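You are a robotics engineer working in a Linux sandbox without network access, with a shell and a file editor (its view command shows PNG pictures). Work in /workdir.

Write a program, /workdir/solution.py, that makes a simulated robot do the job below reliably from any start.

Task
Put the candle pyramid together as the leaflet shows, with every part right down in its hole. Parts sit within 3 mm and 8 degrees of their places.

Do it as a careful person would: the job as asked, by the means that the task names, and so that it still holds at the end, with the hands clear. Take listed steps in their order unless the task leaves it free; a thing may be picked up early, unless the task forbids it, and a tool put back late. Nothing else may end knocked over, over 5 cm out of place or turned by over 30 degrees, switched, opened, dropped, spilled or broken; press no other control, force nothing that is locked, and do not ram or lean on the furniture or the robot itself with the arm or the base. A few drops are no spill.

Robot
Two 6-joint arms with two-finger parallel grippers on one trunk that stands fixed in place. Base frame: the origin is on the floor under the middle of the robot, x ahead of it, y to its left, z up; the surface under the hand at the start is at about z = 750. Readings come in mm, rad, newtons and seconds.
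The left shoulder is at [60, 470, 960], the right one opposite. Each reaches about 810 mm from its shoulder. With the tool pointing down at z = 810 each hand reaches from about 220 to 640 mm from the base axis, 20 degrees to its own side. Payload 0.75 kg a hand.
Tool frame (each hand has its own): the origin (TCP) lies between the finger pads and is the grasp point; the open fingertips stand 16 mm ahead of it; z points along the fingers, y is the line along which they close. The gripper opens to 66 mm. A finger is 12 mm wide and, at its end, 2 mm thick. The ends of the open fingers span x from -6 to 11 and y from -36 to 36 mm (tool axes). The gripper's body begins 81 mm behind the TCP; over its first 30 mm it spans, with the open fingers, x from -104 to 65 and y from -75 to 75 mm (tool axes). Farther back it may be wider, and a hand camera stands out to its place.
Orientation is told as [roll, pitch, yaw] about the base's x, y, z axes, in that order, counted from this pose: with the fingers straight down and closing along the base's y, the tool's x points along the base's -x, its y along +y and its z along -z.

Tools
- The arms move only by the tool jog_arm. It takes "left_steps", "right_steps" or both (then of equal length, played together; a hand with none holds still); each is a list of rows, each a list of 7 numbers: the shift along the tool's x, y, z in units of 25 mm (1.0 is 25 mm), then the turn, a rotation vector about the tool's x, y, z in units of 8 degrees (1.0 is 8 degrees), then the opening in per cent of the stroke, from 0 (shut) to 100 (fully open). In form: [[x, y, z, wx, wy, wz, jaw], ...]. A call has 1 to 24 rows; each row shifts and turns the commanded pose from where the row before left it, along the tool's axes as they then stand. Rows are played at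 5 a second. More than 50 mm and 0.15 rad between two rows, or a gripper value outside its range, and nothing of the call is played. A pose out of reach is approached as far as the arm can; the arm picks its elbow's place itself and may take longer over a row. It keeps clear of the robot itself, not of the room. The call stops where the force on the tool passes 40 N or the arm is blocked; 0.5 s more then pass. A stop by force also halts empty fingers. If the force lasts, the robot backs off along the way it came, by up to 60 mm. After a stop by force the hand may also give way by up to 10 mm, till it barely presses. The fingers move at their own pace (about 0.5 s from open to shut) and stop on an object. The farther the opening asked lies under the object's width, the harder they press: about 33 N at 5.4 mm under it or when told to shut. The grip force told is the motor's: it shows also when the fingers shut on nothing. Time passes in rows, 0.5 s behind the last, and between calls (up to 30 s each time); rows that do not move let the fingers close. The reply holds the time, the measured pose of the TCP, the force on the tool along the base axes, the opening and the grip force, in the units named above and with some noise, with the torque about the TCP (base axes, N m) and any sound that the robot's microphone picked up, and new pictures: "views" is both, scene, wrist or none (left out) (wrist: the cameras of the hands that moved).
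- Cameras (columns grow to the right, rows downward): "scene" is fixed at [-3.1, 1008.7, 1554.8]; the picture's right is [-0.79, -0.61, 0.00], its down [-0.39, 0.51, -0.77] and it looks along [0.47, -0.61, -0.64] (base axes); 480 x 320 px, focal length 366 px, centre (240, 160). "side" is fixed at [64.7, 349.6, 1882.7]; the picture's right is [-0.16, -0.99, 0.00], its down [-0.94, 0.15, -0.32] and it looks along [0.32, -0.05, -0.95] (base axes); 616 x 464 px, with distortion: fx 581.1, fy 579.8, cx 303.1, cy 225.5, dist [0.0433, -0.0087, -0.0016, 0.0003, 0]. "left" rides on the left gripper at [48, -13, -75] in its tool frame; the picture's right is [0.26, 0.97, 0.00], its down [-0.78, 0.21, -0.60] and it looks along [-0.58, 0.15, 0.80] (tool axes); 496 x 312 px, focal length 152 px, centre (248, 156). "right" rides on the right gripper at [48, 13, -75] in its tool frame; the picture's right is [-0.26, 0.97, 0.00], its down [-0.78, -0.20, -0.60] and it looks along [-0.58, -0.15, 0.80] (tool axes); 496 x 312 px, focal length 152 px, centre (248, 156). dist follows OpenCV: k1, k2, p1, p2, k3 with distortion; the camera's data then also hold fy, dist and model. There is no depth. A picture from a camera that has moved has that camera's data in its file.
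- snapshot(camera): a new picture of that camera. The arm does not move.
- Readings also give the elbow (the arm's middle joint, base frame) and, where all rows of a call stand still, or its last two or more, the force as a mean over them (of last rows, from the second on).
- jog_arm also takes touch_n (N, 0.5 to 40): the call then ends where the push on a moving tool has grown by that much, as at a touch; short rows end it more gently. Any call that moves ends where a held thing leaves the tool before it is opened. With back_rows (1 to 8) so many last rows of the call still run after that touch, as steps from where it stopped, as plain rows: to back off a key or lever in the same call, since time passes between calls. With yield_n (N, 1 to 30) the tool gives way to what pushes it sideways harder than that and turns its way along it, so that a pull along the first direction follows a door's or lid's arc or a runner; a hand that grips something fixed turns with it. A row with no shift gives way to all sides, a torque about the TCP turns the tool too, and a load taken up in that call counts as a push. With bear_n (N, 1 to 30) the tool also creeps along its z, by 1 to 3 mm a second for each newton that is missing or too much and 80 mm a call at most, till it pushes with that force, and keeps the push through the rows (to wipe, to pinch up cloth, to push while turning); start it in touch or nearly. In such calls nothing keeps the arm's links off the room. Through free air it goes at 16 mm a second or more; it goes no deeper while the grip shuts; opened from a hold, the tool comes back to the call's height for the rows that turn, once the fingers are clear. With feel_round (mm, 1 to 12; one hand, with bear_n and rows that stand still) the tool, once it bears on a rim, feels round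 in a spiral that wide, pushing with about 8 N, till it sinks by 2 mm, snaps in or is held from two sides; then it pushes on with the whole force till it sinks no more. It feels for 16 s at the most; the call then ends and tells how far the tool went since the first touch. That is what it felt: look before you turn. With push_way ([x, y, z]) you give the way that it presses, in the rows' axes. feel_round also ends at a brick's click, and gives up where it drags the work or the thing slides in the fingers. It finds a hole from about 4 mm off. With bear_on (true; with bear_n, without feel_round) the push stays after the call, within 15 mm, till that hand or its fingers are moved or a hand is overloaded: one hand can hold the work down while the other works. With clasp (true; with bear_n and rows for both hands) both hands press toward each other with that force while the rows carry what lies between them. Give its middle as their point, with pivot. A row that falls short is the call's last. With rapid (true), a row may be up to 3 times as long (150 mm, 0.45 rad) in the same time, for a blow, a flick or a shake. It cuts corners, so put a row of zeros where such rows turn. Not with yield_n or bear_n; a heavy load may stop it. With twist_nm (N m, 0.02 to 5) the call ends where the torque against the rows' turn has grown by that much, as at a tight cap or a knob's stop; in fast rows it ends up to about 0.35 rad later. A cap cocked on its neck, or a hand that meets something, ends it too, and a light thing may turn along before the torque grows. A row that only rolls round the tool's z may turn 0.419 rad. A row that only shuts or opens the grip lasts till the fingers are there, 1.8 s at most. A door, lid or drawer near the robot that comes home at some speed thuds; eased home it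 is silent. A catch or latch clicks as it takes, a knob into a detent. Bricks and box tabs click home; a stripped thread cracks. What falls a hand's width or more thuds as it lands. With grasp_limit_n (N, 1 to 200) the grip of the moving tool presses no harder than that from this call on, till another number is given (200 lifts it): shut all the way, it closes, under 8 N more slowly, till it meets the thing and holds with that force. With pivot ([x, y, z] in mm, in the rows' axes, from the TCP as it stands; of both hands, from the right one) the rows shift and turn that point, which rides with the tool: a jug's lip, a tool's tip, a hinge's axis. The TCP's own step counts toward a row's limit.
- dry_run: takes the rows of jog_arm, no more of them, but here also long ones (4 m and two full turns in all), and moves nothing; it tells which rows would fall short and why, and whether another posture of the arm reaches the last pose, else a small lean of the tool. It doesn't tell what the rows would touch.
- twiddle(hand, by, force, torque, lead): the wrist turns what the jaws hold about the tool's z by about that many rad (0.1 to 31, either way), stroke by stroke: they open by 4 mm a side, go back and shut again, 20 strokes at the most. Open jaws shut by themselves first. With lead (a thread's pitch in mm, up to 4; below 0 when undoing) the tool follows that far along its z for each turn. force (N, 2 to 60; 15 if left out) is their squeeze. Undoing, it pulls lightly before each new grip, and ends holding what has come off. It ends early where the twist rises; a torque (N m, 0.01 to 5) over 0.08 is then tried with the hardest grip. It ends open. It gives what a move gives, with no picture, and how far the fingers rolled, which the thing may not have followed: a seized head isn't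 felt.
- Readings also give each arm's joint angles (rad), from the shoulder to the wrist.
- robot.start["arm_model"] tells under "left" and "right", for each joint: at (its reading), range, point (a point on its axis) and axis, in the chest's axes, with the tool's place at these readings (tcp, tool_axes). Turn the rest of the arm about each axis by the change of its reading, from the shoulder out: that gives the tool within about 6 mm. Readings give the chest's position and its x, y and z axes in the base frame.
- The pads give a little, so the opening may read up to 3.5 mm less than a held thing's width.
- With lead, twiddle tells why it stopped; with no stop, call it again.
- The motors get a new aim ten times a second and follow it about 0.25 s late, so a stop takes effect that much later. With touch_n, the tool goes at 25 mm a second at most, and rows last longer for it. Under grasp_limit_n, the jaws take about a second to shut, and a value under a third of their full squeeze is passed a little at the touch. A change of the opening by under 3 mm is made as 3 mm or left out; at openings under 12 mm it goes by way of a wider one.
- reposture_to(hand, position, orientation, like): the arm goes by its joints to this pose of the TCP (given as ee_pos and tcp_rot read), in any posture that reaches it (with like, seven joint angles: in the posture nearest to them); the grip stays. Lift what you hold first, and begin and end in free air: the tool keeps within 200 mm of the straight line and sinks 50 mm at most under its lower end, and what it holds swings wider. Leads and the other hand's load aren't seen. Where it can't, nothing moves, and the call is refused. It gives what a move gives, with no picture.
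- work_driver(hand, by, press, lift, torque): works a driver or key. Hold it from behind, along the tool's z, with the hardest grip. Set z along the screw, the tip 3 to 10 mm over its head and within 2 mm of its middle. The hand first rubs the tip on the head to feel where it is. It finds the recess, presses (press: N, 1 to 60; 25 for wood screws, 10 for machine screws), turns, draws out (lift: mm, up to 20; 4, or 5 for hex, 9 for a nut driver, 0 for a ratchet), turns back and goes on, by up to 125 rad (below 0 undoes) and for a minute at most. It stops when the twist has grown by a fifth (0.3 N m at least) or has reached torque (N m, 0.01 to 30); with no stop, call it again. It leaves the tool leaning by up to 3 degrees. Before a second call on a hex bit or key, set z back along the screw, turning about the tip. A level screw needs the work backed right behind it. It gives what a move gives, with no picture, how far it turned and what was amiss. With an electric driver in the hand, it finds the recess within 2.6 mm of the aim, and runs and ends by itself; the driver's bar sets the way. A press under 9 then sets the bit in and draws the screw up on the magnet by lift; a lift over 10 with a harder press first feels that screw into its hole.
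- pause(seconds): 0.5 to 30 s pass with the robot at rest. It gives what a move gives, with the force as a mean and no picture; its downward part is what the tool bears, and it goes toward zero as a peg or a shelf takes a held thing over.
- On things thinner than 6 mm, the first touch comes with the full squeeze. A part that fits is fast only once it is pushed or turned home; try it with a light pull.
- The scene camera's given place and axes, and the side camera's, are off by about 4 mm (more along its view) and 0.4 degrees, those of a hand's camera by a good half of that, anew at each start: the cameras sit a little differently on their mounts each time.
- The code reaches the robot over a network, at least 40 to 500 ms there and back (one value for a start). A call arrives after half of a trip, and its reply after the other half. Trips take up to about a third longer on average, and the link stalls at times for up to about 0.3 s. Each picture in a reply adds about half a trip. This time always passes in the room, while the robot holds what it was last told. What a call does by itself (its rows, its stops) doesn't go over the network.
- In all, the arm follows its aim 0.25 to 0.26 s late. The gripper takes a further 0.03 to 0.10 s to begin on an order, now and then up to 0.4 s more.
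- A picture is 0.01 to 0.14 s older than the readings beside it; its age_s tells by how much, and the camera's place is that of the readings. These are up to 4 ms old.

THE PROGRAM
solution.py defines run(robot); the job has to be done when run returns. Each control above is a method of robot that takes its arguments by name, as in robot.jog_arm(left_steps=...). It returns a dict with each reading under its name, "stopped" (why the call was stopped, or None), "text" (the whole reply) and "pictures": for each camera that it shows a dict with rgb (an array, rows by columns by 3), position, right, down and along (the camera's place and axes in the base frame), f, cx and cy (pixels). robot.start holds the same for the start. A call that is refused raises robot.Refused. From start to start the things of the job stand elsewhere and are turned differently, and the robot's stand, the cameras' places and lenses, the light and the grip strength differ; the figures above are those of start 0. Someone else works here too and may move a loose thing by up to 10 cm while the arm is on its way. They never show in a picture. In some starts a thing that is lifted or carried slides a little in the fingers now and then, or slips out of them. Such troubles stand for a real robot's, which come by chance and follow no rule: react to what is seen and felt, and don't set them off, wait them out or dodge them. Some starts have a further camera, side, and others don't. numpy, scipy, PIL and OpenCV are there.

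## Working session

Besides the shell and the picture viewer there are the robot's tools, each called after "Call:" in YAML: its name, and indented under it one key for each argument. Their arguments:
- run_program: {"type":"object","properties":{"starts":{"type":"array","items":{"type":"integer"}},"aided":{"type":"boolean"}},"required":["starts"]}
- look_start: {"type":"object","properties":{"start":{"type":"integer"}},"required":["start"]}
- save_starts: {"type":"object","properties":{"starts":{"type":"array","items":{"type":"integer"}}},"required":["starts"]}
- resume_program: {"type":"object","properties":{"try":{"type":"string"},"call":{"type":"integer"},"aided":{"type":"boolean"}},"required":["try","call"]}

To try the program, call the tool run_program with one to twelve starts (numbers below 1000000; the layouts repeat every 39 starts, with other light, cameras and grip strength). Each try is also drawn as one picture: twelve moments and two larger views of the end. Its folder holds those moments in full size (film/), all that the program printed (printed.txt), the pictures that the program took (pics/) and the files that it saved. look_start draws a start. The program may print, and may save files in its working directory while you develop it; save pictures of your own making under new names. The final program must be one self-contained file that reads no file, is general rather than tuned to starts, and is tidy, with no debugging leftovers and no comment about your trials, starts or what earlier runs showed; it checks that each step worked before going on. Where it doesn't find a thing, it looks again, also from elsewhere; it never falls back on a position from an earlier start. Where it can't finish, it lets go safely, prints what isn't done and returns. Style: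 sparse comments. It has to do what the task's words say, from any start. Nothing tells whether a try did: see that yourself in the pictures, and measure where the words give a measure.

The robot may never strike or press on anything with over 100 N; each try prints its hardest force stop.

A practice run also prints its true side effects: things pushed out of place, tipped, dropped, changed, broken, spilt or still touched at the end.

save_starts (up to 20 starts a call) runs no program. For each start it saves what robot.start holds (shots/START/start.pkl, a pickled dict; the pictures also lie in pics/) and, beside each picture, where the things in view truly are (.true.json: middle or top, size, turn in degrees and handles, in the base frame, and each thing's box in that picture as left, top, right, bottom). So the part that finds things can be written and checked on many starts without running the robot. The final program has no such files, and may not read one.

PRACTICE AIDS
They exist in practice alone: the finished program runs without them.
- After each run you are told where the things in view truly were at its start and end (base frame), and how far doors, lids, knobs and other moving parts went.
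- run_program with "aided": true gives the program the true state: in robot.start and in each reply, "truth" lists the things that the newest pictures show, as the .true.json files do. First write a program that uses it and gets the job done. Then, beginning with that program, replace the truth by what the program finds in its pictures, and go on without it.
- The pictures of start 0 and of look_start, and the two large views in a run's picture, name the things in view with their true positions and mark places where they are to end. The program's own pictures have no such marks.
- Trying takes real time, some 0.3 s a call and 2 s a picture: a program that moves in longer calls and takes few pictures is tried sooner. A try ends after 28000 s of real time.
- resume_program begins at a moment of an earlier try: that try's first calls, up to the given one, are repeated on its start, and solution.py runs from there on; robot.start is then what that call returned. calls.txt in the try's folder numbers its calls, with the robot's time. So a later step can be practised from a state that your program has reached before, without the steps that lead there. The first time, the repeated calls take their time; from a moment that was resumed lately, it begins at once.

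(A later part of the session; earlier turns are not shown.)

```bash
cd /workdir && cat src/c_vision.py src/f_paths.py
```

```text
# ---------------------------------------------------------------- seeing

# Material, mean of (log R/G, log B/G, log brightness) against the mat's, Cholesky factor of the spread; in hundredths.
COLOURS = np.array([
    (MAT, 7, 1, -66, 10, 0, 7, -7, -8, 30),
    (MAT, 0, 1, 6, 7, 2, 4, 3, 2, 22),
    (TABLE, 92, -45, 7, 11, -6, 11, -2, -7, 37),
    (TABLE, 73, -44, 66, 11, -4, 7, 0, -1, 21),
    (RACK, 86, -23, -121, 12, -4, 12, 12, 6, 38),
    (RACK, 95, -26, -30, 8, -4, 8, -1, 2, 24),
    (BOARD, 132, -65, -13, 11, -4, 12, 0, 4, 18),
    (BOARD, 117, -43, -81, 20, -15, 15, -27, 20, 47),
    (BRASS, 113, -106, -101, 16, 6, 30, -11, -14, 24),
    (BRASS, 98, -98, -30, 13, -11, 26, -19, 12, 30),
    (CREAM, 43, 22, 128, 6, -1, 6, 1, -8, 20),
    (CREAM, 48, -6, 110, 7, -5, 11, 0, 9, 24),
    (CREAM, 59, -25, 64, 9, -6, 8, -21, 15, 35),
    (WHITE, 37, 36, 138, 6, -1, 5, -1, 3, 24),
    (WHITE, 49, 20, 106, 9, 0, 10, -1, 30, 32),
    (RED, 235, 6, -113, 25, 7, 12, 10, -11, 27),
    (RED, 246, 12, -67, 28, 4, 7, -9, 0, 24),
    (RED, 242, 12, -21, 29, -2, 6, -4, 3, 15),
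    (GREEN, -45, -64, -122, 21, 16, 15, -2, -6, 44),
    (GREEN, -58, -66, -44, 25, 22, 7, 22, 5, 34),
    (BLACK, 47, 20, -147, 6, -2, 7, -2, 3, 38),
    (BLACK, 54, 8, -3, 25, -23, 25, -44, 0, 76),
    (STEEL, 45, 0, -30, 12, -5, 18, 0, 0, 70),
], float)
RNG = np.random.default_rng(0)


class Node:
    """A pose relative to a parent, with the shape that stands there."""

    def __init__(self, T, parent=None, shape=None):
        self.T, self.parent, self.shape = T, parent, shape

    def world(self):
        return self.T if self.parent is None else self.parent.world() @ self.T

    def rides_on(self, node):
        return self is node or (self.parent is not None and self.parent.rides_on(node))


def spread(shift, turn):
    return np.diag(np.r_[np.broadcast_to(shift, 3), np.broadcast_to(turn, 3) * DEG] ** 2.0)


def mat_colour(rgb):
    r, g, b = rgb.reshape(-1, 3).T.astype(float)
    green = (g > 1.1 * r) & (g > 1.15 * b) & (g < 1.9 * r) & (g < 1.9 * b) & (g > 35)
    return np.median(rgb.reshape(-1, 3)[green], 0) if green.sum() > 1500 else None


def materials(rgb, mat):
    """For each pixel, how well it matches each material (0 to 255)."""
    rgb = cv2.GaussianBlur(rgb.astype(np.float32), (0, 0), 0.5)
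    log = (np.log((rgb + 12) / (340 - rgb)) - np.log((mat + 12) / (340 - mat))).astype(np.float32)
    mix = np.array([[1, -1, 0], [0, -1, 1], [1 / 3, 1 / 3, 1 / 3]])
    like = np.zeros((OTHER + 1, *rgb.shape[:2]), np.float32)
    for row in COLOURS:
        L = np.zeros((3, 3))
        L[np.tril_indices(3)] = row[4:] * 0.013
        d = cv2.transform(log, np.linalg.solve(L, np.c_[mix, -row[1:4] / 100]))
        t = 1 / (1 + cv2.transform(d * d, np.ones((1, 3)) / 6))
        like[int(row[0])] += (t * t) ** 2 * np.float32(np.linalg.det(L) ** -0.5)
    like[OTHER] = 0.15
    return (np.sqrt(like / like.sum(0)) * 255).astype(np.uint8)


class View:
    """One picture, the node of its camera and the nodes of the things that stood there."""

    def __init__(self, picture, camera, mat, bodies, hand=None):
        self.rgb, self.camera, self.bodies, self.hand = picture['rgb'], camera, bodies, hand
        self.f = np.array([picture['f'], picture.get('fy', picture['f'])])
        self.c = np.array([picture['cx'], picture['cy']]) - 0.5
        if picture.get('dist') is not None:
            lens = np.array([[self.f[0], 0, self.c[0]], [0, self.f[1], self.c[1]], [0, 0, 1]])
            self.rgb = cv2.undistort(self.rgb, lens, np.array(picture['dist'], float))
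        self.size = np.array(self.rgb.shape[1::-1]) - (0, 12 if hand else 0)
        self.match = materials(self.rgb, mat)

    def eye(self):
        return self.camera.world()[:3, 3]

    def project(self, P):
        Q = apply(inv(self.camera.world()), P)
        return Q[..., :2] / np.maximum(Q[..., 2:], 1e-3) * self.f + self.c, Q[..., 2]

    def inside(self, uv, border=3):
        return ((uv > border) & (uv < self.size - 1 - border)).all(-1)

    def rays(self, uv):
        return unit(np.c_[(uv - self.c) / self.f, np.ones(len(uv))]) @ self.camera.world()[:3, :3].T

    def cast(self, uv, without=()):
        bodies = [b for b in self.bodies if b not in without]
        depth, colour, which = cast([(b.shape, b.world()) for b in bodies], self.eye(), self.rays(uv))
        return depth, colour, np.array([self.bodies.index(b) for b in bodies] + [-1])[which]

    def lookup(self, colour, uv):
        u, v = (np.clip(np.rint(uv[..., k]), 0, self.size[k] - 1).astype(int) for k in (0, 1))
        return self.match[colour, v, u] * np.float32(1 / 255)


class Edges:
    """Points on the outlines of some bodies that a view should show, with the materials on both sides."""

    def __init__(self, view, targets, spacing=2.0):
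        self.view, eye = view, view.eye()
        found = [np.zeros((0, 11))]
        for body in targets:
            if body in view.bodies:
                T = body.world()
                P, tangent, out, step, mark, usable = body.shape.outline(apply(inv(T), eye))
                W = apply(T, P)
                uv, depth = view.project(W)
                k = np.nonzero(usable & (depth > 10) & view.inside(uv))[0]
                along, across = (view.project(W[k] + 0.1 * d[k] @ T[:3, :3].T)[0] - uv[k] for d in (tangent, out))
                n = unit(along[:, ::-1] * (1, -1))
                n *= np.sign(dot(n, across))[:, None]
                length = np.linalg.norm(along, axis=1) * 10 * step[k]
                rows = np.c_[W[k], uv[k], n, mark[k], depth[k], np.full(len(k), view.bodies.index(body)), length]
                found.append(rows[k * 0.618034 % 1 < length / spacing])
        rows = np.vstack(found)
        n, mark = len(rows), rows[:, 7] >= 0
        depth, colour, which = view.cast(np.vstack([rows[:, 3:5] - 0.3 * rows[:, 5:7], rows[:, 3:5] + 0.9 * rows[:, 5:7]]))
        far = np.linalg.norm(rows[:, :3] - eye, axis=1)
        seen = (which[:n] == rows[:, 9]) & (np.abs(depth[:n] - far) < 6 + 0.06 * far)
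        seen &= mark | ((depth[n:] > far - 1) & (colour[n:] != colour[:n]))
        self.inner, self.outer = np.where(mark, rows[:, 7], colour[:n]).astype(int)[seen], colour[n:][seen]
        rows = rows[seen]
        self.W, self.uv, self.normal, self.depth = rows[:, :3], rows[:, 3:5], rows[:, 5:7], rows[:, 8]
        self.body = rows[:, 9].astype(int)

    def rates(self, node, way):
        """Pixels that each point moves along `way` per nudge of a node."""
        view = self.view
        g = np.c_[way * view.f, -dot(way, self.uv - view.c)] / self.depth[:, None] @ view.camera.world()[:3, :3].T
        frame = np.eye(3) if node.parent is None else node.parent.world()[:3, :3]
        sign = np.array([b.rides_on(node) for b in view.bodies], float)[self.body] - view.camera.rides_on(node)
        return np.c_[g @ frame, np.cross(self.W - node.world()[:3, 3], g) @ frame] * sign[:, None]

    def search(self, reach):
        """Offset of the best fitting edge along each normal, and its quality from 0 to 1."""
        s = np.arange(-reach - 3, reach + 3.1, 0.5)
        uv = (self.uv[:, None] + self.normal[:, None] * s[:, None]).astype(np.float32)
        rgb = cv2.remap(self.view.rgb, uv[..., 0], uv[..., 1], cv2.INTER_CUBIC, borderMode=cv2.BORDER_REPLICATE)
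        step = rgb[:, 2:].astype(np.float32) - rgb[:, :-2]
        sharp = np.linalg.norm(step, axis=2)
        a, b = self.view.lookup(self.inner[:, None], uv), self.view.lookup(self.outer[:, None], uv)
        a, b = a / (a + b + 0.15), b / (a + b + 0.15)
        a[(self.inner == HOLE) | (self.inner == STEEL)] = 0.6
        b = np.where((self.outer == OTHER)[:, None], 0.8 - 0.8 * a, b)
        i = np.arange(6, len(s) - 6)
        within, beyond = (a[:, i - 2] + a[:, i - 4]) / 2, (b[:, i + 3] + b[:, i + 5]) / 2
        peak = (sharp[:, i - 1] >= sharp[:, i - 2]) & (sharp[:, i - 1] > sharp[:, i])
        peak &= (self.inner != HOLE)[:, None] | (step[:, i - 1].sum(2) > 0)
        quality = peak * np.minimum(1.6 * within, 1) * np.minimum(0.25 + 1.3 * beyond, 1)
        quality *= np.clip((sharp[:, i - 1] - 3) / (sharp[:, i - 1] + 8) * 1.3, 0, 1)
        best, n = (quality * np.exp(-0.7 * (s[i] / reach) ** 2)).argmax(1), np.arange(len(a))
        lo, mid, hi = (sharp[n, i[best] - 1 + d] for d in (-1, 0, 1))
        return s[i[best]] + np.clip(0.25 * (lo - hi) / np.minimum(lo - 2 * mid + hi, -1e-6), -0.5, 0.5), quality[n, best]


ROUGH, FINE = ((10, 5), (7, 3), (5, 2)), ((4, 1.5), (3, 1.0), (2, 0.6), (2, 0.5))


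def fit(views, targets, priors, stages=FINE):
    """Moves the nodes in priors (node: mean, covariance) till the targets' outlines lie on the pictures' edges.

    Outlines may swell a little, in pixels and in mm, so that a part's thickness isn't taken for its distance."""
    nodes = list(priors)
    for reach, scale in stages:
        H, b = np.eye(6 * len(nodes) + 2) / 0.4 ** 2, np.zeros(6 * len(nodes) + 2)
        for k, (mean, cov) in enumerate(priors.values()):
            part = slice(6 * k, 6 * k + 6)
            H[part, part] = np.linalg.inv(cov)
            b[part] = H[part, part] @ gap(mean, nodes[k].T)
        rows = [np.zeros((0, len(b) + 2))]
        for view in views:
            e = Edges(view, targets)
            if len(e.uv):
                rates = [e.rates(node, e.normal) for node in nodes]
                rows.append(np.column_stack([*e.search(reach), *rates, np.ones(len(e.uv)), view.f[0] / e.depth]))
        rows = np.vstack(rows)
        r, quality, J, x = rows[:, 0], rows[:, 1], rows[:, 2:], np.zeros(len(b))
        for _ in range(3):
            w = quality / (1 + ((r - J @ x) / scale) ** 2) ** 2 / max(scale, 0.8) ** 2
            total = H + J.T @ (J * w[:, None])
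            x = np.linalg.solve(total, b + J.T @ (w * r))
        for node, d in zip(nodes, x[:-2].reshape(-1, 6)):
            node.T = nudge(node.T, d)
    cov = np.linalg.inv(total)
    return {node: cov[6 * k:6 * k + 6, 6 * k:6 * k + 6] for k, node in enumerate(nodes)}


def support(views, targets):
    """Share of the targets' outline that the pictures bear out, and the number of points tried."""
    good = count = 0
    for view in views:
        e = Edges(view, targets)
        if len(e.uv):
            r, quality = e.search(2)
            good += (np.minimum(quality * 2.5, 1) / (1 + (r / 0.9) ** 4)).sum()
            count += len(r)
    return good / (count + 3), count


def align(views, targets, node, cov, tries=500):
    """Coarse search for a node's pose by the materials on both sides of the outlines."""
    sets = []
    for view in views:
        e = Edges(view, targets, 4.0)
        k = RNG.permutation(len(e.uv))[:max(60, 300 // len(views))]
        if len(k):
            J = np.stack([e.rates(node, np.broadcast_to(way, e.uv.shape)) for way in np.eye(2)], 1)
            sets.append((view, e.uv[k], e.normal[k], J[k], e.inner[k], e.outer[k]))
    best, root = np.zeros(6), np.linalg.cholesky(cov)
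    for scale in (1.3, 1.0, 0.6, 0.35, 0.2, 0.1):
        x = best + RNG.normal(size=(tries, 6)) * RNG.uniform(0.3, scale + 0.3, (tries, 1)) * scale @ root.T
        x[0] = best
        score = -0.5 * (np.linalg.solve(root, x.T) ** 2).sum(0)
        for view, uv, normal, J, inner, outer in sets:
            at = uv + np.einsum('nij,tj->tni', J, x)
            margin = normal * (1.2 + 1.5 * scale)
            a, b = view.lookup(inner, at - margin), view.lookup(outer, at + margin)
            b = np.where(outer == OTHER, 1 - view.lookup(inner, at + margin), b)
            score += np.where(view.inside(at, 0), np.minimum(a + 0.1, 0.8) * np.minimum(b + 0.2, 0.8), 0.15).sum(1)
        best = x[score.argmax()]
    node.T = nudge(node.T, best)


# ---------------------------------------------------------------- keeping clear

def finger_cloud():
    fine, coarse = FINGERS[1].surface(3.5)[0], FINGERS[1].surface(8.0)[0]
    return np.vstack([fine[fine[:, 2] > -5], coarse[coarse[:, 2] <= -5]])


PARKS = {'left': (300, 620, 1060), 'right': (300, -520, 1060)}
FINGER_CLOUD, PALM_CLOUD = finger_cloud(), PALM.surface(14.0)[0]


def finger_points(width):
    one = FINGER_CLOUD + (0, width / 2, 0)
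    return np.vstack([one, one * (1, -1, 1)])


class Sweep:
    """How far a hand, with what it holds, keeps from everything else."""

    def __init__(self, cell, arm, width, held=None, ignore=(), extra=(), alone=False):
        self.arm = arm
        self.points = np.vstack([finger_points(width), PALM_CLOUD])
        self.margins = np.interp(self.points[:, 2], (-90, -50, 0, 18), (7, 3.5, 1.5, 0.5))
        if held is not None:
            self.points = np.vstack([self.points, held])
            self.margins = np.r_[self.margins, np.zeros(len(held))]
        self.floor = cell.kit.T[2, 3] - 12
        bodies = [(b.shape, b.T) for b in (cell.kit, cell.room, cell.stand)] + list(extra)
        bodies += [(p.kind.shape, p.world()) for p in cell.parts if p not in ignore and p.arm is not arm
                   and not (alone and p.arm)]
        if not alone:
            other = cell.other(arm)
            bodies += hand_bodies(other, other.q, other.width)
        self.bodies = [(shape, inv(T), apply(T, shape.middle)) for shape, T in bodies]

    def room(self, q, T=None, enough=10.0):
        P = apply(self.arm.hand(q) if T is None else T, self.points)
        elbow, wrist = self.arm.frames(q)[1][2:4]
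        P, margins = np.vstack([P, np.linspace(elbow, wrist, 8)]), np.r_[self.margins, np.full(8, 50)]
        least = min(enough, (P[:, 2] - self.floor - margins).min())
        for shape, back, middle in self.bodies:
            if least < -4:
                break
            near = dot(P - middle, P - middle) < (shape.radius + margins + least) ** 2
            if near.any():
                reach = margins[near].max() + least + 1
                least = min(least, (shape.distance(apply(back, P[near]), reach) - margins[near]).min())
        return least

    def passes(self, a, b, need, slack):
        """Whether the straight way in joint space keeps `need` mm clear; less is asked near the given tight postures."""
        lever, s = np.array([700, 700, 600, 330, 330, 110.0]), 0.0
        length = norm((b - a) * lever) + 1e-6
        while s < 1:
            q = a + (b - a) * s
            wanted = min([need] + [room - 1 + 0.08 * norm((q - at) * lever) for at, room in slack])
            room = self.room(q, enough=45.0)
            if room < wanted:
                return False
            s += max(room - wanted / 2, 8) / length
        return True


def hand_bodies(arm, q, width):
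    T = arm.hand(q)
    return [(PALM, T), *((s, T @ pose((0, side * width / 2, 0))) for side, s in FINGERS.items()),
            *((LINK, link) for link in arm.links(q))]


def sweep_now(cell, arm):
    part = cell.held(arm)
    width, held = (arm.width, apply(part.node.T, part.kind.points)) if part else (max(arm.width, arm.opening * 0.66), None)
    sweep = Sweep(cell, arm, width, held, extra=cell.hazards)
    return sweep if sweep.room(arm.q) > 0 else Sweep(cell, arm, width, held)


def route(sweep, start, goal):
    """Joint postures from start to goal that keep clear, by way of lifted ones where need be."""
    arm = sweep.arm
    slack = [(q, sweep.room(q, enough=30.0)) for q in (start, goal)]

    def lifted(q, height, tries=0):
        T = arm.hand(q)
        inward = unit((arm.shoulder - T[:3, 3]) * (1, 1, 0))
        for share in (0.5, 0.2, 0) if tries % 2 else (0, 0.3, 0.7):
            up = arm.solve(shifted(T, (Z + inward * share) * height))
            if up is not None and np.abs(up - q).max() < 1.2:
                break
        else:
            up = q - np.eye(6)[1] * height / 450
        return np.clip(up + RNG.normal(size=6) * (1, 1, 1, 1, 1, 0) * min(tries / 150, 0.3), arm.low, arm.high)

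    ways = [[], *([lifted(start, h), lifted(goal, h)] for h in (40, 80, 130, 190))]
    ways = itertools.chain(ways, ([lifted(q, h, n * (h > 60)) for q, h in zip(
        (start, start, goal, goal), RNG.uniform((20, 70, 70, 20), (60, 260, 260, 60)))] for n in range(120)))
    for n, way in enumerate(ways):
        way = [start, *way, goal]
        if all(sweep.passes(a, b, 22 if n < 35 else 12 if n < 70 else 6, slack) for a, b in zip(way, way[1:])):
            return way
    raise Trouble('no clear way for the %s arm' % arm.side)


def travel(cell, arm, goal, short=False):
    """Goes to a posture; with `short`, only as far as there is ample room."""
    for _ in range(3):
        cell.resync(arm)
        sweep = sweep_now(cell, arm)
        way, path = route(sweep, arm.q, goal), []
        for a, b in zip(way, way[1:]):
            count = 2 + int(max(norm(arm.fk(a)[:3, 3] - arm.fk(b)[:3, 3]) / 26, np.abs(b - a).max() / 0.085))
            path += [a + (b - a) * (0.5 * s + 1.5 * s * s - s ** 3) for s in np.arange(1, count + 1) / count]
        most = max(sweep.room(q, enough=31.0) for q in path[::3]) if short else 0
        while short and path and sweep.room(path[-1], enough=30.0) < min(30, most - 1):
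            path.pop()
        if not path or cell.follow(arm, path) and np.abs(arm.q - path[-1]).max() < 2.5 * DEG:
            return
    raise Trouble('the %s arm is held up' % arm.side)


def solved(arm, T):
    q = arm.solve(T)
    if q is None:
        raise Trouble('out of the reach of the %s arm' % arm.side)
    return q


def withdraw(cell, arm):
    """Draws a hand up or back out of a tight place."""
    cell.resync(arm)
    for _ in range(8):
        sweep, T = sweep_now(cell, arm), arm.hand()
        if sweep.room(arm.q) > 8:
            return
        goals = [shifted(T, 15 * way) for way in (Z, unit(Z - T[:3, 2]), -T[:3, 2])]
        rooms = [-99 if arm.solve(U) is None else sweep.room(arm.solve(U), U) for U in goals]
        slide(cell, arm, goals[0 if cell.held(arm) and rooms[0] > -99 else int(np.argmax(rooms))], 5.0)


def park(cell, arm):
    q = solved(arm, pose(PARKS[arm.side], tool(0)))
    if np.abs(q - arm.q).max() > 0.1:
        travel(cell, arm, q)


def reach(cell, arm, goal, review):
    """Goes to the pose that goal() gives; on the way, with room still to spare, review() gets a fresh view."""
    travel(cell, arm, solved(arm, goal()), short=True)
    review(cell.look(arm))
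    travel(cell, arm, solved(arm, goal()))


def slide(cell, arm, goal, step=8.0, tolerance=None, point=PAD, loose=np.zeros(3)):
    """Moves the tool in a straight line, and then, if asked, trims till a point on it is within the tolerance."""
    start = arm.hand()
    d = gap(goal, start)
    length = max(norm(d[:3]), norm(d[3:]) * 200)
    count = 1 + int(length / step)
    path = [solved(arm, nudge(start, d * k / count)) for k in range(1, count + 1)]
    if np.abs(np.diff([arm.q, *path], axis=0)).max() > 0.7:
        raise Trouble('no straight way for the %s arm' % arm.side)
    if (length > 3 or not tolerance or not arm.in_step) and not cell.follow(arm, path):
        raise Trouble('the %s arm is held up' % arm.side)
    if tolerance:
        cell.settle(arm, path[-1], tolerance, point, loose)


def vantage(cell, arm, target, distance, cost, sees=None):
    """A clear posture from which the hand's camera has the target in the open upper half of its picture."""
    sweep, found = Sweep(cell, arm, arm.width, extra=cell.hazards), []
    heading = math.atan2(*(target - arm.shoulder)[1::-1])
    for turn, slope, far, (u, v) in itertools.product(
            np.radians([0, -15, 15, -30, 30, -50, 50, -75, 75]), np.radians([5, 15, 25, 35, 45, 55, 65, 80]),
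            distance * np.array([1, 1.3, 1.7, 2.3]), ((0, -0.3), (0, -0.6))):
        sight = rot(Z * (heading + turn)) @ (math.cos(slope), 0, -math.sin(slope))
        ray = arm.mount[:3, :3] @ unit((u, v, 1))
        R = tool(heading + turn, math.pi / 2 - slope - math.atan2(-ray[0], ray[2]))
        R = swing(R @ ray, sight) @ R
        T = pose(target - far * sight - R @ arm.mount[:3, 3], R)
        if arm.ik(T) is not None:
            found.append((cost(sight, far) + 0.2 * abs(turn) - 0.2 * v, len(found), T))
    for _, _, T in sorted(found):
        q = arm.solve(T)
        if q is not None and sweep.room(q, T, 25.0) >= 25 and (sees is None or sees(apply(T, arm.mount[:3, 3]))):
            return q
    return None
```

```bash
cd /workdir && cat src/h_plan.py src/g_find.py
```

```text
# ---------------------------------------------------------------- choosing grasps

BACK_OFF, HOVER = 40.0, 16.0


def awkwardness(arm, q):
    near_limit = np.maximum(0.25 - np.minimum(q - arm.low, arm.high - q), 0).sum()
    return 6 * near_limit + 0.35 * abs(q[3]) + 0.12 * abs(q[5]) + 3 * max(0.75 - q[2], 0) + 2 * max(0.5 - q[4], 0)


def bad_memories(cell, hand):
    return sum(1.5 for T in cell.failed if norm(hand[:3, 3] - T[:3, 3]) < 12 and norm(gap(hand, T)[3:]) < 18 * DEG)


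class Stance:
    """How an arm takes or leaves a part: the grasp, the part's pose, the opening and the clear way in and out."""

    def __init__(self, site, grasp, T, opening, way, cost):
        self.arm, self.rise = site.arm, site.rise
        self.grasp, self.T, self.opening, self.way, self.cost = grasp, T, opening, way, cost


def clearance(cell, part, T, within=10.0):
    """The least distance of a part at this pose from the kit and the other parts."""
    P = apply(T, part.kind.points)
    bodies = [(KIT, cell.kit.T), (ROOM, cell.room.T)] + [(p.kind.shape, p.world()) for p in cell.parts if p is not part]
    return min(shape.distance(apply(inv(U), P), within).min() for shape, U in bodies)


class Site:
    """A pose of a part, with the stances that an arm has there. `rise` is how far the part is lifted out or lowered in."""

    def __init__(self, cell, arm, part, T, rise=10.0, spins=None):
        self.cell, self.arm, self.part, self.T = cell, arm, part, T
        self.rise = next((h for h in np.arange(rise, 160, 6) if clearance(cell, part, shifted(T, Z * h)) > 6), 160)
        self.spins, self.ignore = part.kind.spins() if spins is None else spins, [part]
        self.sweeps, self.reached, self.best = {}, {}, {}

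    def sweep(self, width, with_part):
        if (width, with_part) not in self.sweeps:
            extra = [(self.part.kind.shape, self.T)] if with_part else []
            self.sweeps[width, with_part] = Sweep(self.cell, self.arm, width, None, self.ignore, extra, alone=True)
        return self.sweeps[width, with_part]

    def reachable(self, grasp):
        if grasp not in self.reached:
            arm, found = self.arm, []
            for a in self.spins:
                q = arm.ik(self.T @ spin(a) @ grasp.T)
                if q is not None and (q > arm.low).all() and (q < arm.high).all():
                    found.append((awkwardness(arm, q) + bad_memories(self.cell, self.T @ spin(a) @ grasp.T), a))
            self.reached[grasp] = sorted(found)
        return self.reached[grasp]

    def bound(self, grasp):
        found = self.reachable(grasp)
        return found[0][0] if found else math.inf

    def stance(self, grasp):
        if grasp not in self.best:
            best = None
            for cost, a in self.reachable(grasp):
                if best and cost >= best.cost:
                    break
                found = self.check(grasp, self.T @ spin(a), cost)
                if found and (best is None or found.cost < best.cost):
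                    best = found
            self.best[grasp] = best
        return self.best[grasp]

    def room(self, sweep, hand, moves, enough):
        """The least room of the hand at these shifts of its pose; negative where the arm doesn't reach."""
        for move in moves:
            T = shifted(hand, move)
            q = self.arm.solve(T)
            enough = -9.0 if q is None else sweep.room(q, T, enough)
            if enough < 0:
                break
        return enough

    def check(self, grasp, T, cost):
        hand = T @ grasp.T
        lifts = np.outer(np.linspace(0, self.rise, 2 + int(self.rise / 15)), Z)
        held = self.room(self.sweep(grasp.width, False), hand, lifts, 6.0)
        best = None
        for spare, extra in ((20, 0), (13, 0.4), (8, 1)) if held >= 0 else ():
            opening = min(grasp.width + spare, 66)
            for way in (-hand[:3, 2], unit(Z - hand[:3, 2]), Z):
                room = self.room(self.sweep(opening, True), hand, np.outer((0, 0.25, 0.6, 1), way * BACK_OFF), held)
                if room >= 0:
                    total = cost + extra + 3 * (1 - room / 6) ** 2
                    if best is None or total < best.cost:
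                        best = Stance(self, grasp, T, opening, way, total)
                    if room >= 2:
                        return best
        return best


def transfer(source, target, limit=math.inf):
    """The cheapest grasp that works at both sites: its cost and the two stances."""
    best = None
    bounds = [(g.cost + source.bound(g) + target.bound(g), k) for k, g in enumerate(source.part.kind.grasps)]
    for bound, k in sorted(bounds):
        if bound >= limit:
            break
        grasp = source.part.kind.grasps[k]
        take = source.stance(grasp)
        leave = take and target.stance(grasp)
        if leave and grasp.cost + take.cost + leave.cost < limit:
            limit = grasp.cost + take.cost + leave.cost
            best = limit, take, leave
    return best


def seats_of(cell, kind):
    """Where parts of this kind belong."""
    home = {part.kind: part.node for part in cell.parts if part.seat}
    if kind in (FIR, SNOWMAN):
        return [Seat(pose((x, 0, 19.3)), [8], home[DISC], True) for x in (PEG_AT, -PEG_AT) if DISC in home]
    if kind is VANE:
        return [Seat(spin(k * math.pi / 3) @ pose((SLOT_AT, 0, 146.2)), [15], home[HUB], True)
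                for k in range(6) if HUB in home]
    at, gates = {DISC: ((0, 0, 6.9), [18.7]), POST: ((POST_AT, POST_AT, 4.8), [13.2]), CROSS: ((0, 0, 129.5), [17.8]),
                 CANDLE: ((CUP_AT, 0, 21.3), [10]), HUB: ((0, 0, 38.5), [101.7, 17.4])}[kind]
    return [Seat(pose(apply(spin(a), at)), gates, cell.kit, True) for a in QUARTERS[:kind.count]]


def vacant(cell, part, seats):
    others = [p.world()[:3, 3] for p in cell.parts if p is not part]
    return [seat for seat in seats if all(norm(seat.world()[:3, 3] - at) > 12 for at in others)]


def holders_of(cell, part):
    seats = [Seat(T, [depth], cell.kit) for T, depth in part.kind.holders if norm(gap(T, part.node.T)[:3]) > 5]
    return [seat for seat in vacant(cell, part, seats)
            if clearance(cell, part, shifted(seat.world(), Z * (seat.gates[0] + 8))) > 4]


def spots_of(cell, part, R, most):
    """Free places on the mat to lay a part at, tipped by R; those that suit both arms come first."""
    kind, found = part.kind, []
    height = 1 - (kind.points @ R[2]).min()
    for x, y, turn in itertools.product(range(-200, 50, 40), range(-400, 400, 40), range(0, 360, 30)):
        Q = rot(Z * turn * DEG) @ R
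        T = pose((x, y, height) - Q @ kind.key * (1, 1, 0), Q)
        P = apply(T, kind.points[::6]) * (1, 1, 0)
        if P[:, 0].min() > MAT_X[0] + 10 and KIT.distance(P + 13 * Z, 13.0).min() > 12.5:
            far = [norm(apply(cell.kit.T @ T, (0, 0, 0)) - arm.shoulder) for arm in cell.arms]
            found.append((max(far) + RNG.uniform(0, 60), len(found), Seat(T, [], cell.kit)))
    free = (seat for _, _, seat in sorted(found) if clearance(cell, part, shifted(seat.world(), Z * 20), 20.0) > 18)
    return list(itertools.islice(free, most))


def site_at(cell, arm, part, seat):
    rise = (seat.gates[0] if seat.gates else 0) + HOVER - seat.drop
    return Site(cell, arm, part, shifted(seat.world(), Z * seat.drop), rise, None if seat.gates else [0.0])


class Move:
    """A part's way from where it is to a seat, in one grasp."""

    def __init__(self, part, seat, cost, take, leave):
        self.part, self.seat, self.cost, self.take, self.leave = part, seat, cost, take, leave


class Planner:
    """Finds the next move, by way of a holder or the mat where no single grasp will do."""

    GOOD, RELAY = 4.5, 1.5

    def __init__(self, cell):
        self.cell, self.sites = cell, {}

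    def site(self, arm, part, seat):
        if (arm, part, seat) not in self.sites:
            self.sites[arm, part, seat] = (site_at(self.cell, arm, part, seat) if seat else
                                           Site(self.cell, arm, part, part.world()))
        return self.sites[arm, part, seat]

    def direct(self, part, seat, limit=math.inf, source=None):
        best = None
        for arm, extra in zip(self.cell.arms, (seat.drop / 3, seat.drop / 3 + 0.5)):
            found = transfer(self.site(arm, part, source), self.site(arm, part, seat), limit - extra)
            if found:
                limit = found[0] + extra
                best = Move(part, seat, limit, *found[1:])
        return best

    def relayed(self, part, seats, stops, limit):
        best = None
        for stop in stops:
            first = self.direct(part, stop, limit - self.RELAY)
            for seat in seats if first else ():
                second = self.direct(part, seat, limit - self.RELAY - first.cost, stop)
                if second:
                    limit = first.cost + self.RELAY + second.cost
                    best = Move(part, stop, limit, first.take, first.leave)
            if limit < 2 * self.GOOD - 1:
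                break
        return best

    def plan(self, parts, seats):
        """The first move toward bringing one of the parts to one of the seats."""
        best = None
        for part, seat in itertools.product(parts, seats):
            best = self.direct(part, seat, best.cost if best else math.inf) or best
        for part in parts if not best or best.cost > self.GOOD else ():
            best = self.relayed(part, seats, holders_of(self.cell, part), best.cost if best else math.inf) or best
        return best

    def detour(self, parts, seats):
        """A first move by way of the mat; from there it may take a holder as well to get to a seat."""
        for part in parts:
            if part.kind.lying is not None:
                spots = spots_of(self.cell, part, part.kind.lying, 150)
                best = self.relayed(part, seats, spots, math.inf)
                best = best or self.relayed(part, holders_of(self.cell, part), spots, math.inf)
                if best:
                    return best
        return None


# ---------------------------------------------------------------- finding parts

class Evidence:
    """For each material, how much better it would explain a view's pixels than the known things do."""

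    LOG = np.round(50 * np.log(np.arange(256) / 255 + 0.15)).astype(np.int8)

    def __init__(self, view):
        self.view = view
        self.v, self.u = np.mgrid[0:view.rgb.shape[0]:2, 0:view.rgb.shape[1]:2]
        self.depth, self.colour = np.full(self.u.shape, 1e4, np.float32), np.full(self.u.shape, OTHER, np.uint8)
        self.add(view.bodies)

    def add(self, bodies):
        view, around = self.view, np.ones((3, 3), np.uint8)
        rays = view.rays(np.c_[self.u.ravel(), self.v.ravel()] + 0.5)
        depth, colour, _ = (a.reshape(self.u.shape) for a in cast([(b.shape, b.world()) for b in bodies], view.eye(), rays))
        nearer = depth < self.depth
        self.depth[nearer], self.colour[nearer] = depth[nearer], colour[nearer]
        self.free = cv2.erode(self.depth, around)
        colour, match = self.colour.repeat(2, 0).repeat(2, 1)[:len(view.rgb), :view.rgb.shape[1]], self.LOG[view.match]
        known = np.full(colour.shape, -100, np.int8)
        for c in np.unique(colour):
            near = cv2.dilate((colour == c).astype(np.uint8), around) > 0
            known[near] = np.maximum(known[near], match[c][near] if c != OTHER else -35)
        self.gain = np.clip(match - known, -50, 50)

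    def at(self, P, colours):
        """Gain at these points, the weight of the view there and the way to the camera."""
        uv, depth = self.view.project(P)
        u, v = (np.clip(uv[..., k] + 0.5, 0, self.view.size[k] - 1).astype(int) for k in (0, 1))
        sight = self.view.eye() - P
        far = np.sqrt(dot(sight, sight))
        seen = self.view.inside(uv, 0) & (depth > 20) & (far < self.free[v // 2, u // 2] + 6 + 0.03 * far)
        weight = seen * np.minimum(2 * self.view.f[0] / np.maximum(depth, 20), 1.8)
        return self.gain[colours, v, u] / 50, weight, sight / far[..., None]


LOW, PITCH = np.array([-300, -480, -10]), np.array([4, 4, 6])
VOXELS = (LOW + np.moveaxis(np.mgrid[:125, :235, :20], 0, -1) * PITCH).astype(np.float32)


class Finder:
    """Searches some views for parts that aren't known yet."""

    def __init__(self, cell, views):
        self.cell, self.views = cell, cell.dress(views)
        self.evidence = [Evidence(view) for view in views]

    def score(self, kind, poses):
        """How well poses on the kit explain the views, from about -1 to 1."""
        poses = self.cell.kit.T @ poses
        P = kind.skin @ poses[:, :3, :3].transpose(0, 2, 1) + poses[:, None, :3, 3]
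        N = kind.normals @ poses[:, :3, :3].transpose(0, 2, 1)
        total = weight = 0
        for e in self.evidence:
            if e.at(P[::7, ::9], MAT)[1].any():
                gain, seen, sight = e.at(P, kind.colours)
                w = seen * np.maximum(dot(N, sight), 0)
                total, weight = total + (w * gain).sum(1), weight + w.sum(1)
        return total / (weight + 0.08 * len(kind.skin)) + np.zeros(len(poses))

    def climb(self, kind, T, shift, turn):
        for scale in (1, 0.8, 0.6, 0.4, 0.25):
            d = RNG.normal(size=(120, 6)) * RNG.uniform(0.2, 1.2, (120, 1)) * scale
            d[0] = 0
            key = T @ pose(kind.key)
            poses = np.array([nudge(key, x) for x in d * np.r_[shift, np.radians(turn)]]) @ pose(-kind.key)
            score = self.score(kind, poses)
            T = poses[score.argmax()]
        return score.max(), T

    def volume(self, colour):
        """The views' mean gain for a material at each voxel over the kit."""
        P = apply(self.cell.kit.T, VOXELS).astype(np.float32)
        total, weight = np.zeros((2, *P.shape[:3]), np.float32)
        for k in range(P.shape[2]):
            for e in self.evidence:
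                gain, seen, _ = e.at(P[:, :, k], colour)
                total[:, :, k] += gain * seen
                weight[:, :, k] += seen
        return np.pad(np.moveaxis(total / (weight + 0.7), 2, 0), ((0, 0), (40, 40), (40, 40)), constant_values=-0.3)

    def guesses(self, kind, most=8):
        """The best poses among all that the part may rest in."""
        volume, points = self.volume(kind.colour), kind.skin[kind.colours == kind.colour][:40] - kind.key
        nx, ny = VOXELS.shape[:2]
        best, which, poses = np.full((nx, ny), -np.inf), np.zeros((nx, ny), int), []
        for R, level in itertools.product(kind.rests, (-7, 0, BOARD_TOP)):
            height = level - ((kind.points - kind.key) @ R[2]).min()
            for turn in range(0, 360 // (kind.folds or (1 if R[2, 2] < 0.99 else 360)), 12):
                Q = rot(Z * turn * DEG) @ R
                cells = np.rint((points @ Q.T + (height - LOW[2]) * Z) / PITCH).astype(int) + (40, 40, 0)
                heat = sum(volume[k, i:i + nx, j:j + ny] for i, j, k in cells if 0 <= k < len(volume)) / len(cells)
                which[heat > best], best = len(poses), np.maximum(best, heat)
                poses.append(pose(height * Z - Q @ kind.key, Q))
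        peaks = np.argwhere((best == cv2.dilate(best, np.ones((9, 9)))) & (best > 0))
        peaks = sorted(map(tuple, peaks), key=lambda p: -best[p])[:most]
        return [shifted(poses[which[p]], VOXELS[p][0] * (1, 1, 0)) for p in peaks]

    def confirm(self, kind, T, cov):
        """Fits a guess to the edges; gives the part and how well the views bear it out."""
        part = Part(kind, self.cell.kit.T @ T, cov, self.cell.kit)
        for view in self.views:
            view.bodies.append(part.node)
        views = nearest_views(self.views, part, 4)
        prior = about(cov, T[:3, :3] @ kind.key)
        part.cov = fit(views, [part.node], {part.node: (T, prior)}, ROUGH[2:] + FINE[:3])[part.node]
        edges, count = support(views, [part.node])
        for view in self.views:
            view.bodies.remove(part.node)
        colour = self.score(kind, part.node.T[None])[0]
        clash = any(p.kind.shape.distance(apply(inv(p.world()) @ part.world(), kind.points)).min() < -4
                    for p in self.cell.parts)
        return part, 0 if clash or count < 15 or colour < 0.0 else edges + 0.5 * colour

    def accept(self, part):
        self.cell.parts.append(part)
        self.cell.dress(self.views)
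        for e in self.evidence:
            e.add([part.node])

    def missing(self, kind):
        return kind.count - sum(part.kind is kind for part in self.cell.parts)

    def search(self):
        for kind in KINDS:
            for T, _ in kind.holders if kind not in (FIR, SNOWMAN) else ():
                if self.missing(kind) and self.score(kind, T[None])[0] > -0.1:
                    part, quality = self.confirm(kind, T, spread(1.5, 1.5))
                    if quality > 0.75:
                        self.accept(part)
        for least in (0.95, 0.68):
            for kind in KINDS:
                guesses = self.guesses(kind) + [T for T, _ in kind.holders] if self.missing(kind) else []
                while self.missing(kind):
                    climbed = sorted((self.climb(kind, T, (4, 4, 4), (7, 7, 7)) for T in guesses
                                      if self.score(kind, T[None])[0] > 0), key=lambda c: -c[0])
                    tried = [self.confirm(kind, U, spread(4, 7)) for score, T in climbed[:4] if score > 0.1
                             for U in kind.look_alikes(T)]
                    part, quality = max(tried, key=lambda t: t[1], default=(None, 0))
                    if quality < least:
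                        break
                    self.accept(part)


def nearest_views(views, part, most):
    """The views that show a part best."""
    rated = []
    for view in views:
        count = len(Edges(view, [part.node]).uv)
        if count > 8:
            rated.append((count * (1 if view.hand else 0.3), len(rated), view))
    return [view for _, _, view in sorted(rated, reverse=True)[:most]]


def about(cov, point):
    """The covariance of a pose whose errors are given as shifts and turns about a point at this offset from its origin."""
    A = np.eye(6)
    A[:3, 3:] = np.cross(point, np.eye(3)).T
    return A @ cov @ A.T
```

```bash
cd /workdir && cat src/i_hands.py
```

```text
# ---------------------------------------------------------------- taking and leaving parts

SHOULDER = np.eye(6)[1]
PECKS = [(0, 0), (0, 0), (1, 0), (-1, 0), (0, 1), (0, -1), (2, 0), (-2, 0), (1.2, 1.3), (-1.2, -1.3), (1.2, -1.3), (-1.2, 1.3)]


def matched(kind, T, like):
    """Among a part's equal poses, the one that is nearest to `like`."""
    if not kind.folds:
        return pose(T[:3, 3], swing(like[:3, 2], T[:3, 2]) @ like[:3, :3])
    return min((T @ spin(a) for a in kind.spins()), key=lambda U: norm(gap(U, like)[3:]))


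def track(views, part, *drifts, riders=()):
    """Fits a part to fresh views, allowing it ever larger moves. Tells how well they bear it out, None if it is hidden."""
    node, start, best = part.node, part.node.T, None
    targets = [node] + [rider.node for rider in riders]
    if support(views, targets)[1] < 12:
        return None
    for k, drift in enumerate(drifts):
        node.T, cov = start, part.cov + drift
        if k:
            align(views, targets, node, cov)
        found = fit(views, targets, {node: (start, cov)}, ROUGH[2:] + FINE)[node]
        score = support(views, targets)[0]
        if best is None or score > best[0] + 0.07:
            best = score, node.T, found
        if score > 0.8:
            break
    score, node.T, part.cov = best if best[0] > 0.4 else (best[0], start, part.cov)
    return score


def pin(view, part, point, excess):
    """Moves a part along the line of sight, where a picture tells least, till a point of it is lower by `excess`."""
    ray = unit(apply(part.node.world(), point) - view.eye())
    part.node.T = shifted(part.node.T, ray @ part.node.parent.world()[:3, :3] * excess / max(-ray[2], 0.5))


def hovering(part):
    """How far a loose part seems to be above its holder or the mat."""
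    T = part.node.T
    for U, _ in part.kind.holders:
        if norm(T[:3, 3] - U[:3, 3]) < 5 and angle(T[:3, 2], U[:3, 2]) < 8 * DEG:
            return T[2, 3] - U[2, 3]
    x, _, z = apply(T, part.kind.points).T
    low = z[(x > MAT_X[0]) & (x < MAT_X[1])].min(initial=9.0)
    return low if abs(low) < 3 else 0.0


def track_loose(cell, view, part):
    key = part.node.T[:3, :3] @ part.kind.key
    score = track([view], part, about(spread(0.3, 1), key), about(spread((6, 6, 1.5), 10), key))
    if score is not None and score < 0.45:
        raise Lost(part)
    if part.node.parent is cell.kit:
        pin(view, part, part.kind.key, 0.8 * hovering(part))


def track_held(view, part):
    """A held part keeps to the pads' plane; it may swing about their middle, or slide down between them."""
    pad, down = PAD - part.node.T[:3, 3], np.r_[part.arm.hand()[2, :3] * (1, 0, 1), 0, 0, 0]
    slip = np.outer(down, down)
    score = track([view], part, about(spread((0.12, 0.08, 0.12), 0.4) + 0.05 * slip, pad),
                  about(spread((0.5, 0.2, 0.5), (3, 8, 3)) + 12 * slip, pad))
    if score is not None and score < 0.4:
        score = track([view], part, about(spread(1, 1), pad), about(spread((4, 0.3, 4), (6, 30, 6)) + 40 * slip, pad))
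    if score is not None and score < 0.35:
        raise Lost(part)


def orient(cell, views, part):
    """Finds how the disc or the hub is turned, from its holes and from what it carries."""
    node, start, found = part.node, part.node.T, []
    targets = [node] + [rider.node for rider in cell.riders(part)]
    step, period = (20, 180) if part.kind is DISC else (10, 60)
    for turn in range(0, 360 if len(targets) > 1 else period, step):
        node.T = start @ spin(turn * DEG)
        cov = fit(views, targets, {node: (node.T, spread(0.3, (0.5, 0.5, 8)))}, ROUGH[2:] + FINE[:3])[node]
        found.append((support(views, targets)[0], -turn, node.T, cov))
    score, _, node.T, part.cov = max(found)
    return score


def track_carrier(cell, views, seat):
    """The disc and the hub turn freely and have some play."""
    for part in cell.parts:
        if part.node is seat.on:
            riders = [rider for rider in cell.riders(part) if rider.seat]
            score = track(views, part, spread(0.15, (0.3, 0.3, 3)), spread(0.3, (0.8, 0.8, 15)), riders=riders)
            if score is not None and score < 0.55 and orient(cell, views, part) < 0.45:
                raise Lost(part)


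def take(cell, part, stance):
    """Grasps a part and lifts it clear. False if it turns out to lie otherwise than the plan assumed."""
    arm, grasp = stance.arm, stance.grasp

    def goal(back):
        return shifted(matched(part.kind, part.world(), stance.T) @ grasp.T, stance.way * back)

    def review(view):
        for other in cell.parts:
            near = norm(apply(other.world(), other.kind.key) - goal(0)[:3, 3]) < 110
            if other is part or near and not other.seat and not part.tries:
                track_loose(cell, view, other)

    arm.opening = stance.opening / 0.66
    reach(cell, arm, lambda: goal(BACK_OFF), review)
    for back, tolerance in ((13, 1.5), (0, 0.7), (0, 0.7), (0, None)):
        track_loose(cell, cell.look(arm), part)
        moved, left = gap(goal(0), stance.T @ grasp.T), gap(goal(0), arm.hand())
        if back and (norm(moved[:3]) > 4 or norm(moved[3:]) > 7 * DEG):
            return False
        if tolerance is None or norm(left[:3]) < 1.0:
            break
        slide(cell, arm, goal(back), 6.0, tolerance)
    T = inv(arm.hand()) @ part.world()
    cell.grip(arm, 0)
    if not -4.5 < arm.width - grasp.width < 2.5 or arm.width < 1.2:
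        cell.grip(arm, stance.opening)
        slide(cell, arm, goal(BACK_OFF))
        raise Trouble('the grip on the %s is wrong' % part.kind.name)
    pinched = apply(matched(part.kind, T, inv(grasp.T)) @ grasp.T, PAD)
    T = shifted(T, -Y * pinched[1])
    part.hang(arm, T, about(spread((0.8, 0.3, 0.6), 2), PAD - T[:3, 3]))
    slide(cell, arm, shifted(arm.hand(), Z * stance.rise), 5.0)
    track_held(cell.look(arm), part)
    return True


def grasp_now(part, planned):
    """The planned grasp, corrected to how the part hangs in the hand."""
    grasp = Grasp((0, 0, 0), 0, 0, planned.width, 0)
    grasp.T = inv(matched(part.kind, part.node.T, inv(planned.T)))
    return grasp


class Insertion:
    """Lowers a held part into a seat, aiming by the hand's camera and trying around the aim where a rim stops it."""

    def __init__(self, cell, part, seat, stance):
        self.cell, self.part, self.seat, self.stance, self.arm = cell, part, seat, stance, stance.arm
        self.offset = np.zeros(3)

    def goal(self, height):
        T = shifted(matched(self.part.kind, self.seat.world(), self.stance.T), Z * height + self.offset)
        return T @ grasp_now(self.part, self.stance.grasp).T

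    def miss(self, T=None):
        """Where the part's tip is from the aim at the bottom of the seat."""
        return (self.part.world() if T is None else T)[:3, 3] - self.seat.world()[:3, 3] - self.offset

    def observe(self, pressed=False):
        self.view = self.cell.look(self.arm, pressed)
        track_carrier(self.cell, [self.view], self.seat)
        track_held(self.view, self.part)
        return self.miss(self.part.node.world())

    def review(self, view=None):
        """Chooses the stance anew if the part has shifted in the hand or the seat has turned."""
        if view:
            track_carrier(self.cell, [view], self.seat)
            track_held(view, self.part)
        change = gap(self.goal(self.seat.drop), self.stance.T @ self.stance.grasp.T)
        if norm(change[:3]) > 2.5 or norm(change[3:]) > 4 * DEG:
            stance = site_at(self.cell, self.arm, self.part, self.seat).stance(grasp_now(self.part, self.stance.grasp))
            if stance is None:
                raise Trouble('the %s hangs badly in the hand' % self.part.kind.name)
            self.stance = stance

    def move(self, height, step=6.0):
        slide(self.cell, self.arm, self.goal(height), step)

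    def aim(self, gate, hover):
        """Holds the tip where turning the shoulder alone takes it through the rim; gives that turn for each mm."""
        for _ in range(4):
            q, tip = solved(self.arm, self.goal(gate - 0.5)), self.part.node.T[:3, 3]
            arc = self.arm.jacobian(q, tip)[:3, 1]
            slide(self.cell, self.arm, self.arm.hand(q + SHOULDER * hover / arc[2]), 4.0, 0.45, tip, unit(arc))
            miss = self.observe()
            if norm((miss + arc * (gate - 0.5 - miss[2]) / arc[2])[:2]) < 0.6 and abs(miss[2] - gate - hover) < 2.5:
                break
        return SHOULDER / -arc[2]

    def enter(self, gate, floor):
        """Takes the tip through a rim and on to the height `floor`, or as near to that as it goes freely."""
        ahead = unit((self.seat.world()[:3, 3] - apply(self.arm.hand(), self.arm.mount[:3, 3])) * (1, 1, 0))
        for k, (a, b) in enumerate(PECKS):
            self.offset = a * ahead + b * np.cross(Z, ahead)
            down, start = self.aim(gate, 3.5 if k else 5.0), self.arm.q
            length = self.miss()[2] - gate + 5
            self.cell.follow(self.arm, [start + down * length * share for share in (0.3, 0.65, 1)])
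            height = self.observe(True)[2]
            if height < gate - 2.5:
                self.offset *= 0.5 * (norm(self.part.node.T[:3, 3] - PAD) < 80)
                if self.sink(floor):
                    return
                height = self.observe(True)[2]
                if height < max(gate - 6, floor + 2.5):
                    return
            if abs(height - gate) > 0.8:
                pin(self.view, self.part, np.zeros(3), 0.7 * (height - gate))
            self.cell.follow(self.arm, [start - down])
        raise Trouble('the %s does not go in' % self.part.kind.name)

    def sink(self, height):
        """Goes down in short steps for as long as the part follows. Tells whether it got there."""
        while self.miss()[2] > height + 1:
            before = self.miss()[2]
            self.move(max(before - 5, height), 3.0)
            if self.miss()[2] > max(before - 0.4 * min(5, before - height), height + 1):
                return False
        return True

    def run(self):
        cell, arm, gates, drop = self.cell, self.arm, self.seat.gates, self.seat.drop
        self.review()
        reach(cell, arm, lambda: self.goal(self.stance.rise + drop), self.review)
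        self.observe()
        stance = self.stance
        for gate, floor in zip(gates, [g + HOVER for g in gates[1:]] + [drop + 0.5 - min(self.part.tries, 2)]):
            if self.miss()[2] > gate + HOVER + 8:
                self.move(gate + HOVER - 4, 5.0)
                self.observe()
            self.enter(gate, floor)
        if not gates:
            self.sink(0.0)
        T = shifted(self.part.world(), -Z * self.miss()[2])
        cell.grip(arm, stance.opening)
        self.part.rest(T, spread(0.5, 1), self.seat.on)
        slide(cell, arm, shifted(arm.hand(), stance.way * BACK_OFF), 6.0)


def seated(cell, views, part, seat):
    """Measures a part that should be in a seat, and notes whether it is."""
    track_carrier(cell, views, seat)
    target = matched(part.kind, seat.world(), part.world())
    part.rest(target, spread((0.3, 0.3, 2.5), (2, 2, 2)), seat.on)
    score = track(views, part, spread(0.1, 0.1), spread((4, 4, 7), 8))
    if score is not None and score < 0.45:
        raise Lost(part)
    d = gap(part.world(), target)
    good = score is not None and norm(d[:2]) < 2.2 and d[2] < 2 and angle(part.world()[:3, 2], target[:3, 2]) < 7 * DEG
    part.seat = seat if good and seat.final else None
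    return good


HANDLES = [(np.array((x, 170, 13.0)), 30.2, (0, 180)) for x in (-165, -125, -85)] + [
    (np.array((-170.4, -135, 13.0)), 40.2, (0, 90, 180, 270))]


def handle(cell, shift):
    """The arm, the tool's pose on the kit and the rack's width with which the board is best pulled this way."""
    found, middle = [], np.array([np.mean(MAT_X), np.mean(MAT_Y), 0])
    for arm, (at, width, headings) in itertools.product(cell.arms, HANDLES):
        sweep = Sweep(cell, arm, width + 22, alone=True)
        lever = abs(np.cross(cell.kit.T[:3, :3] @ (at - middle), unit(shift))[2])
        for heading, tilt in itertools.product(headings, range(-20, 61, 10)):
            grasp = Grasp(at, heading * DEG, tilt, width, 0).T
            T = cell.kit.T @ grasp
            path = [arm.solve(shifted(T, d - T[:3, 2] * back)) for d in (0, shift) for back in (0, BACK_OFF)]
            if all(q is not None for q in path) and min(sweep.room(q) for q in path[:2]) > 2.5:
                cost = max(awkwardness(arm, q) for q in path) + lever / 60 + abs(tilt) / 60
                found.append((cost, len(found), arm, grasp, width))
    if not found:
        raise Trouble('the board has no free handle')
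    return min(found)[2:]


def drag(cell, shift):
    """Pulls the kit's board across the table by one of its racks."""
    arm, grasp, width = handle(cell, shift)
    park(cell, cell.other(arm))
    arm.opening = (width + 22) / 0.66
    reach(cell, arm, lambda: cell.kit.T @ grasp @ pose(-BACK_OFF * Z), lambda view: None)
    for back in (15, 0):
        cell.look(arm)
        slide(cell, arm, cell.kit.T @ grasp @ pose(-back * Z), 6.0, 1.2)
    cell.grip(arm, 0)
    start = arm.hand()
    try:
        if abs(arm.width - width) < 5:
            slide(cell, arm, shifted(start, shift + 4 * unit(shift)), 3.0)
    finally:
        cell.kit.T = shifted(cell.kit.T, gap(arm.hand(), start)[:3] * (1, 1, 0))
        cell.resync(arm)
        cell.grip(arm, width + 22)
    slide(cell, arm, arm.hand() @ pose(-BACK_OFF * Z), 6.0)
    cell.follow_kit(cell.overview())
    cell.look(arm)
```

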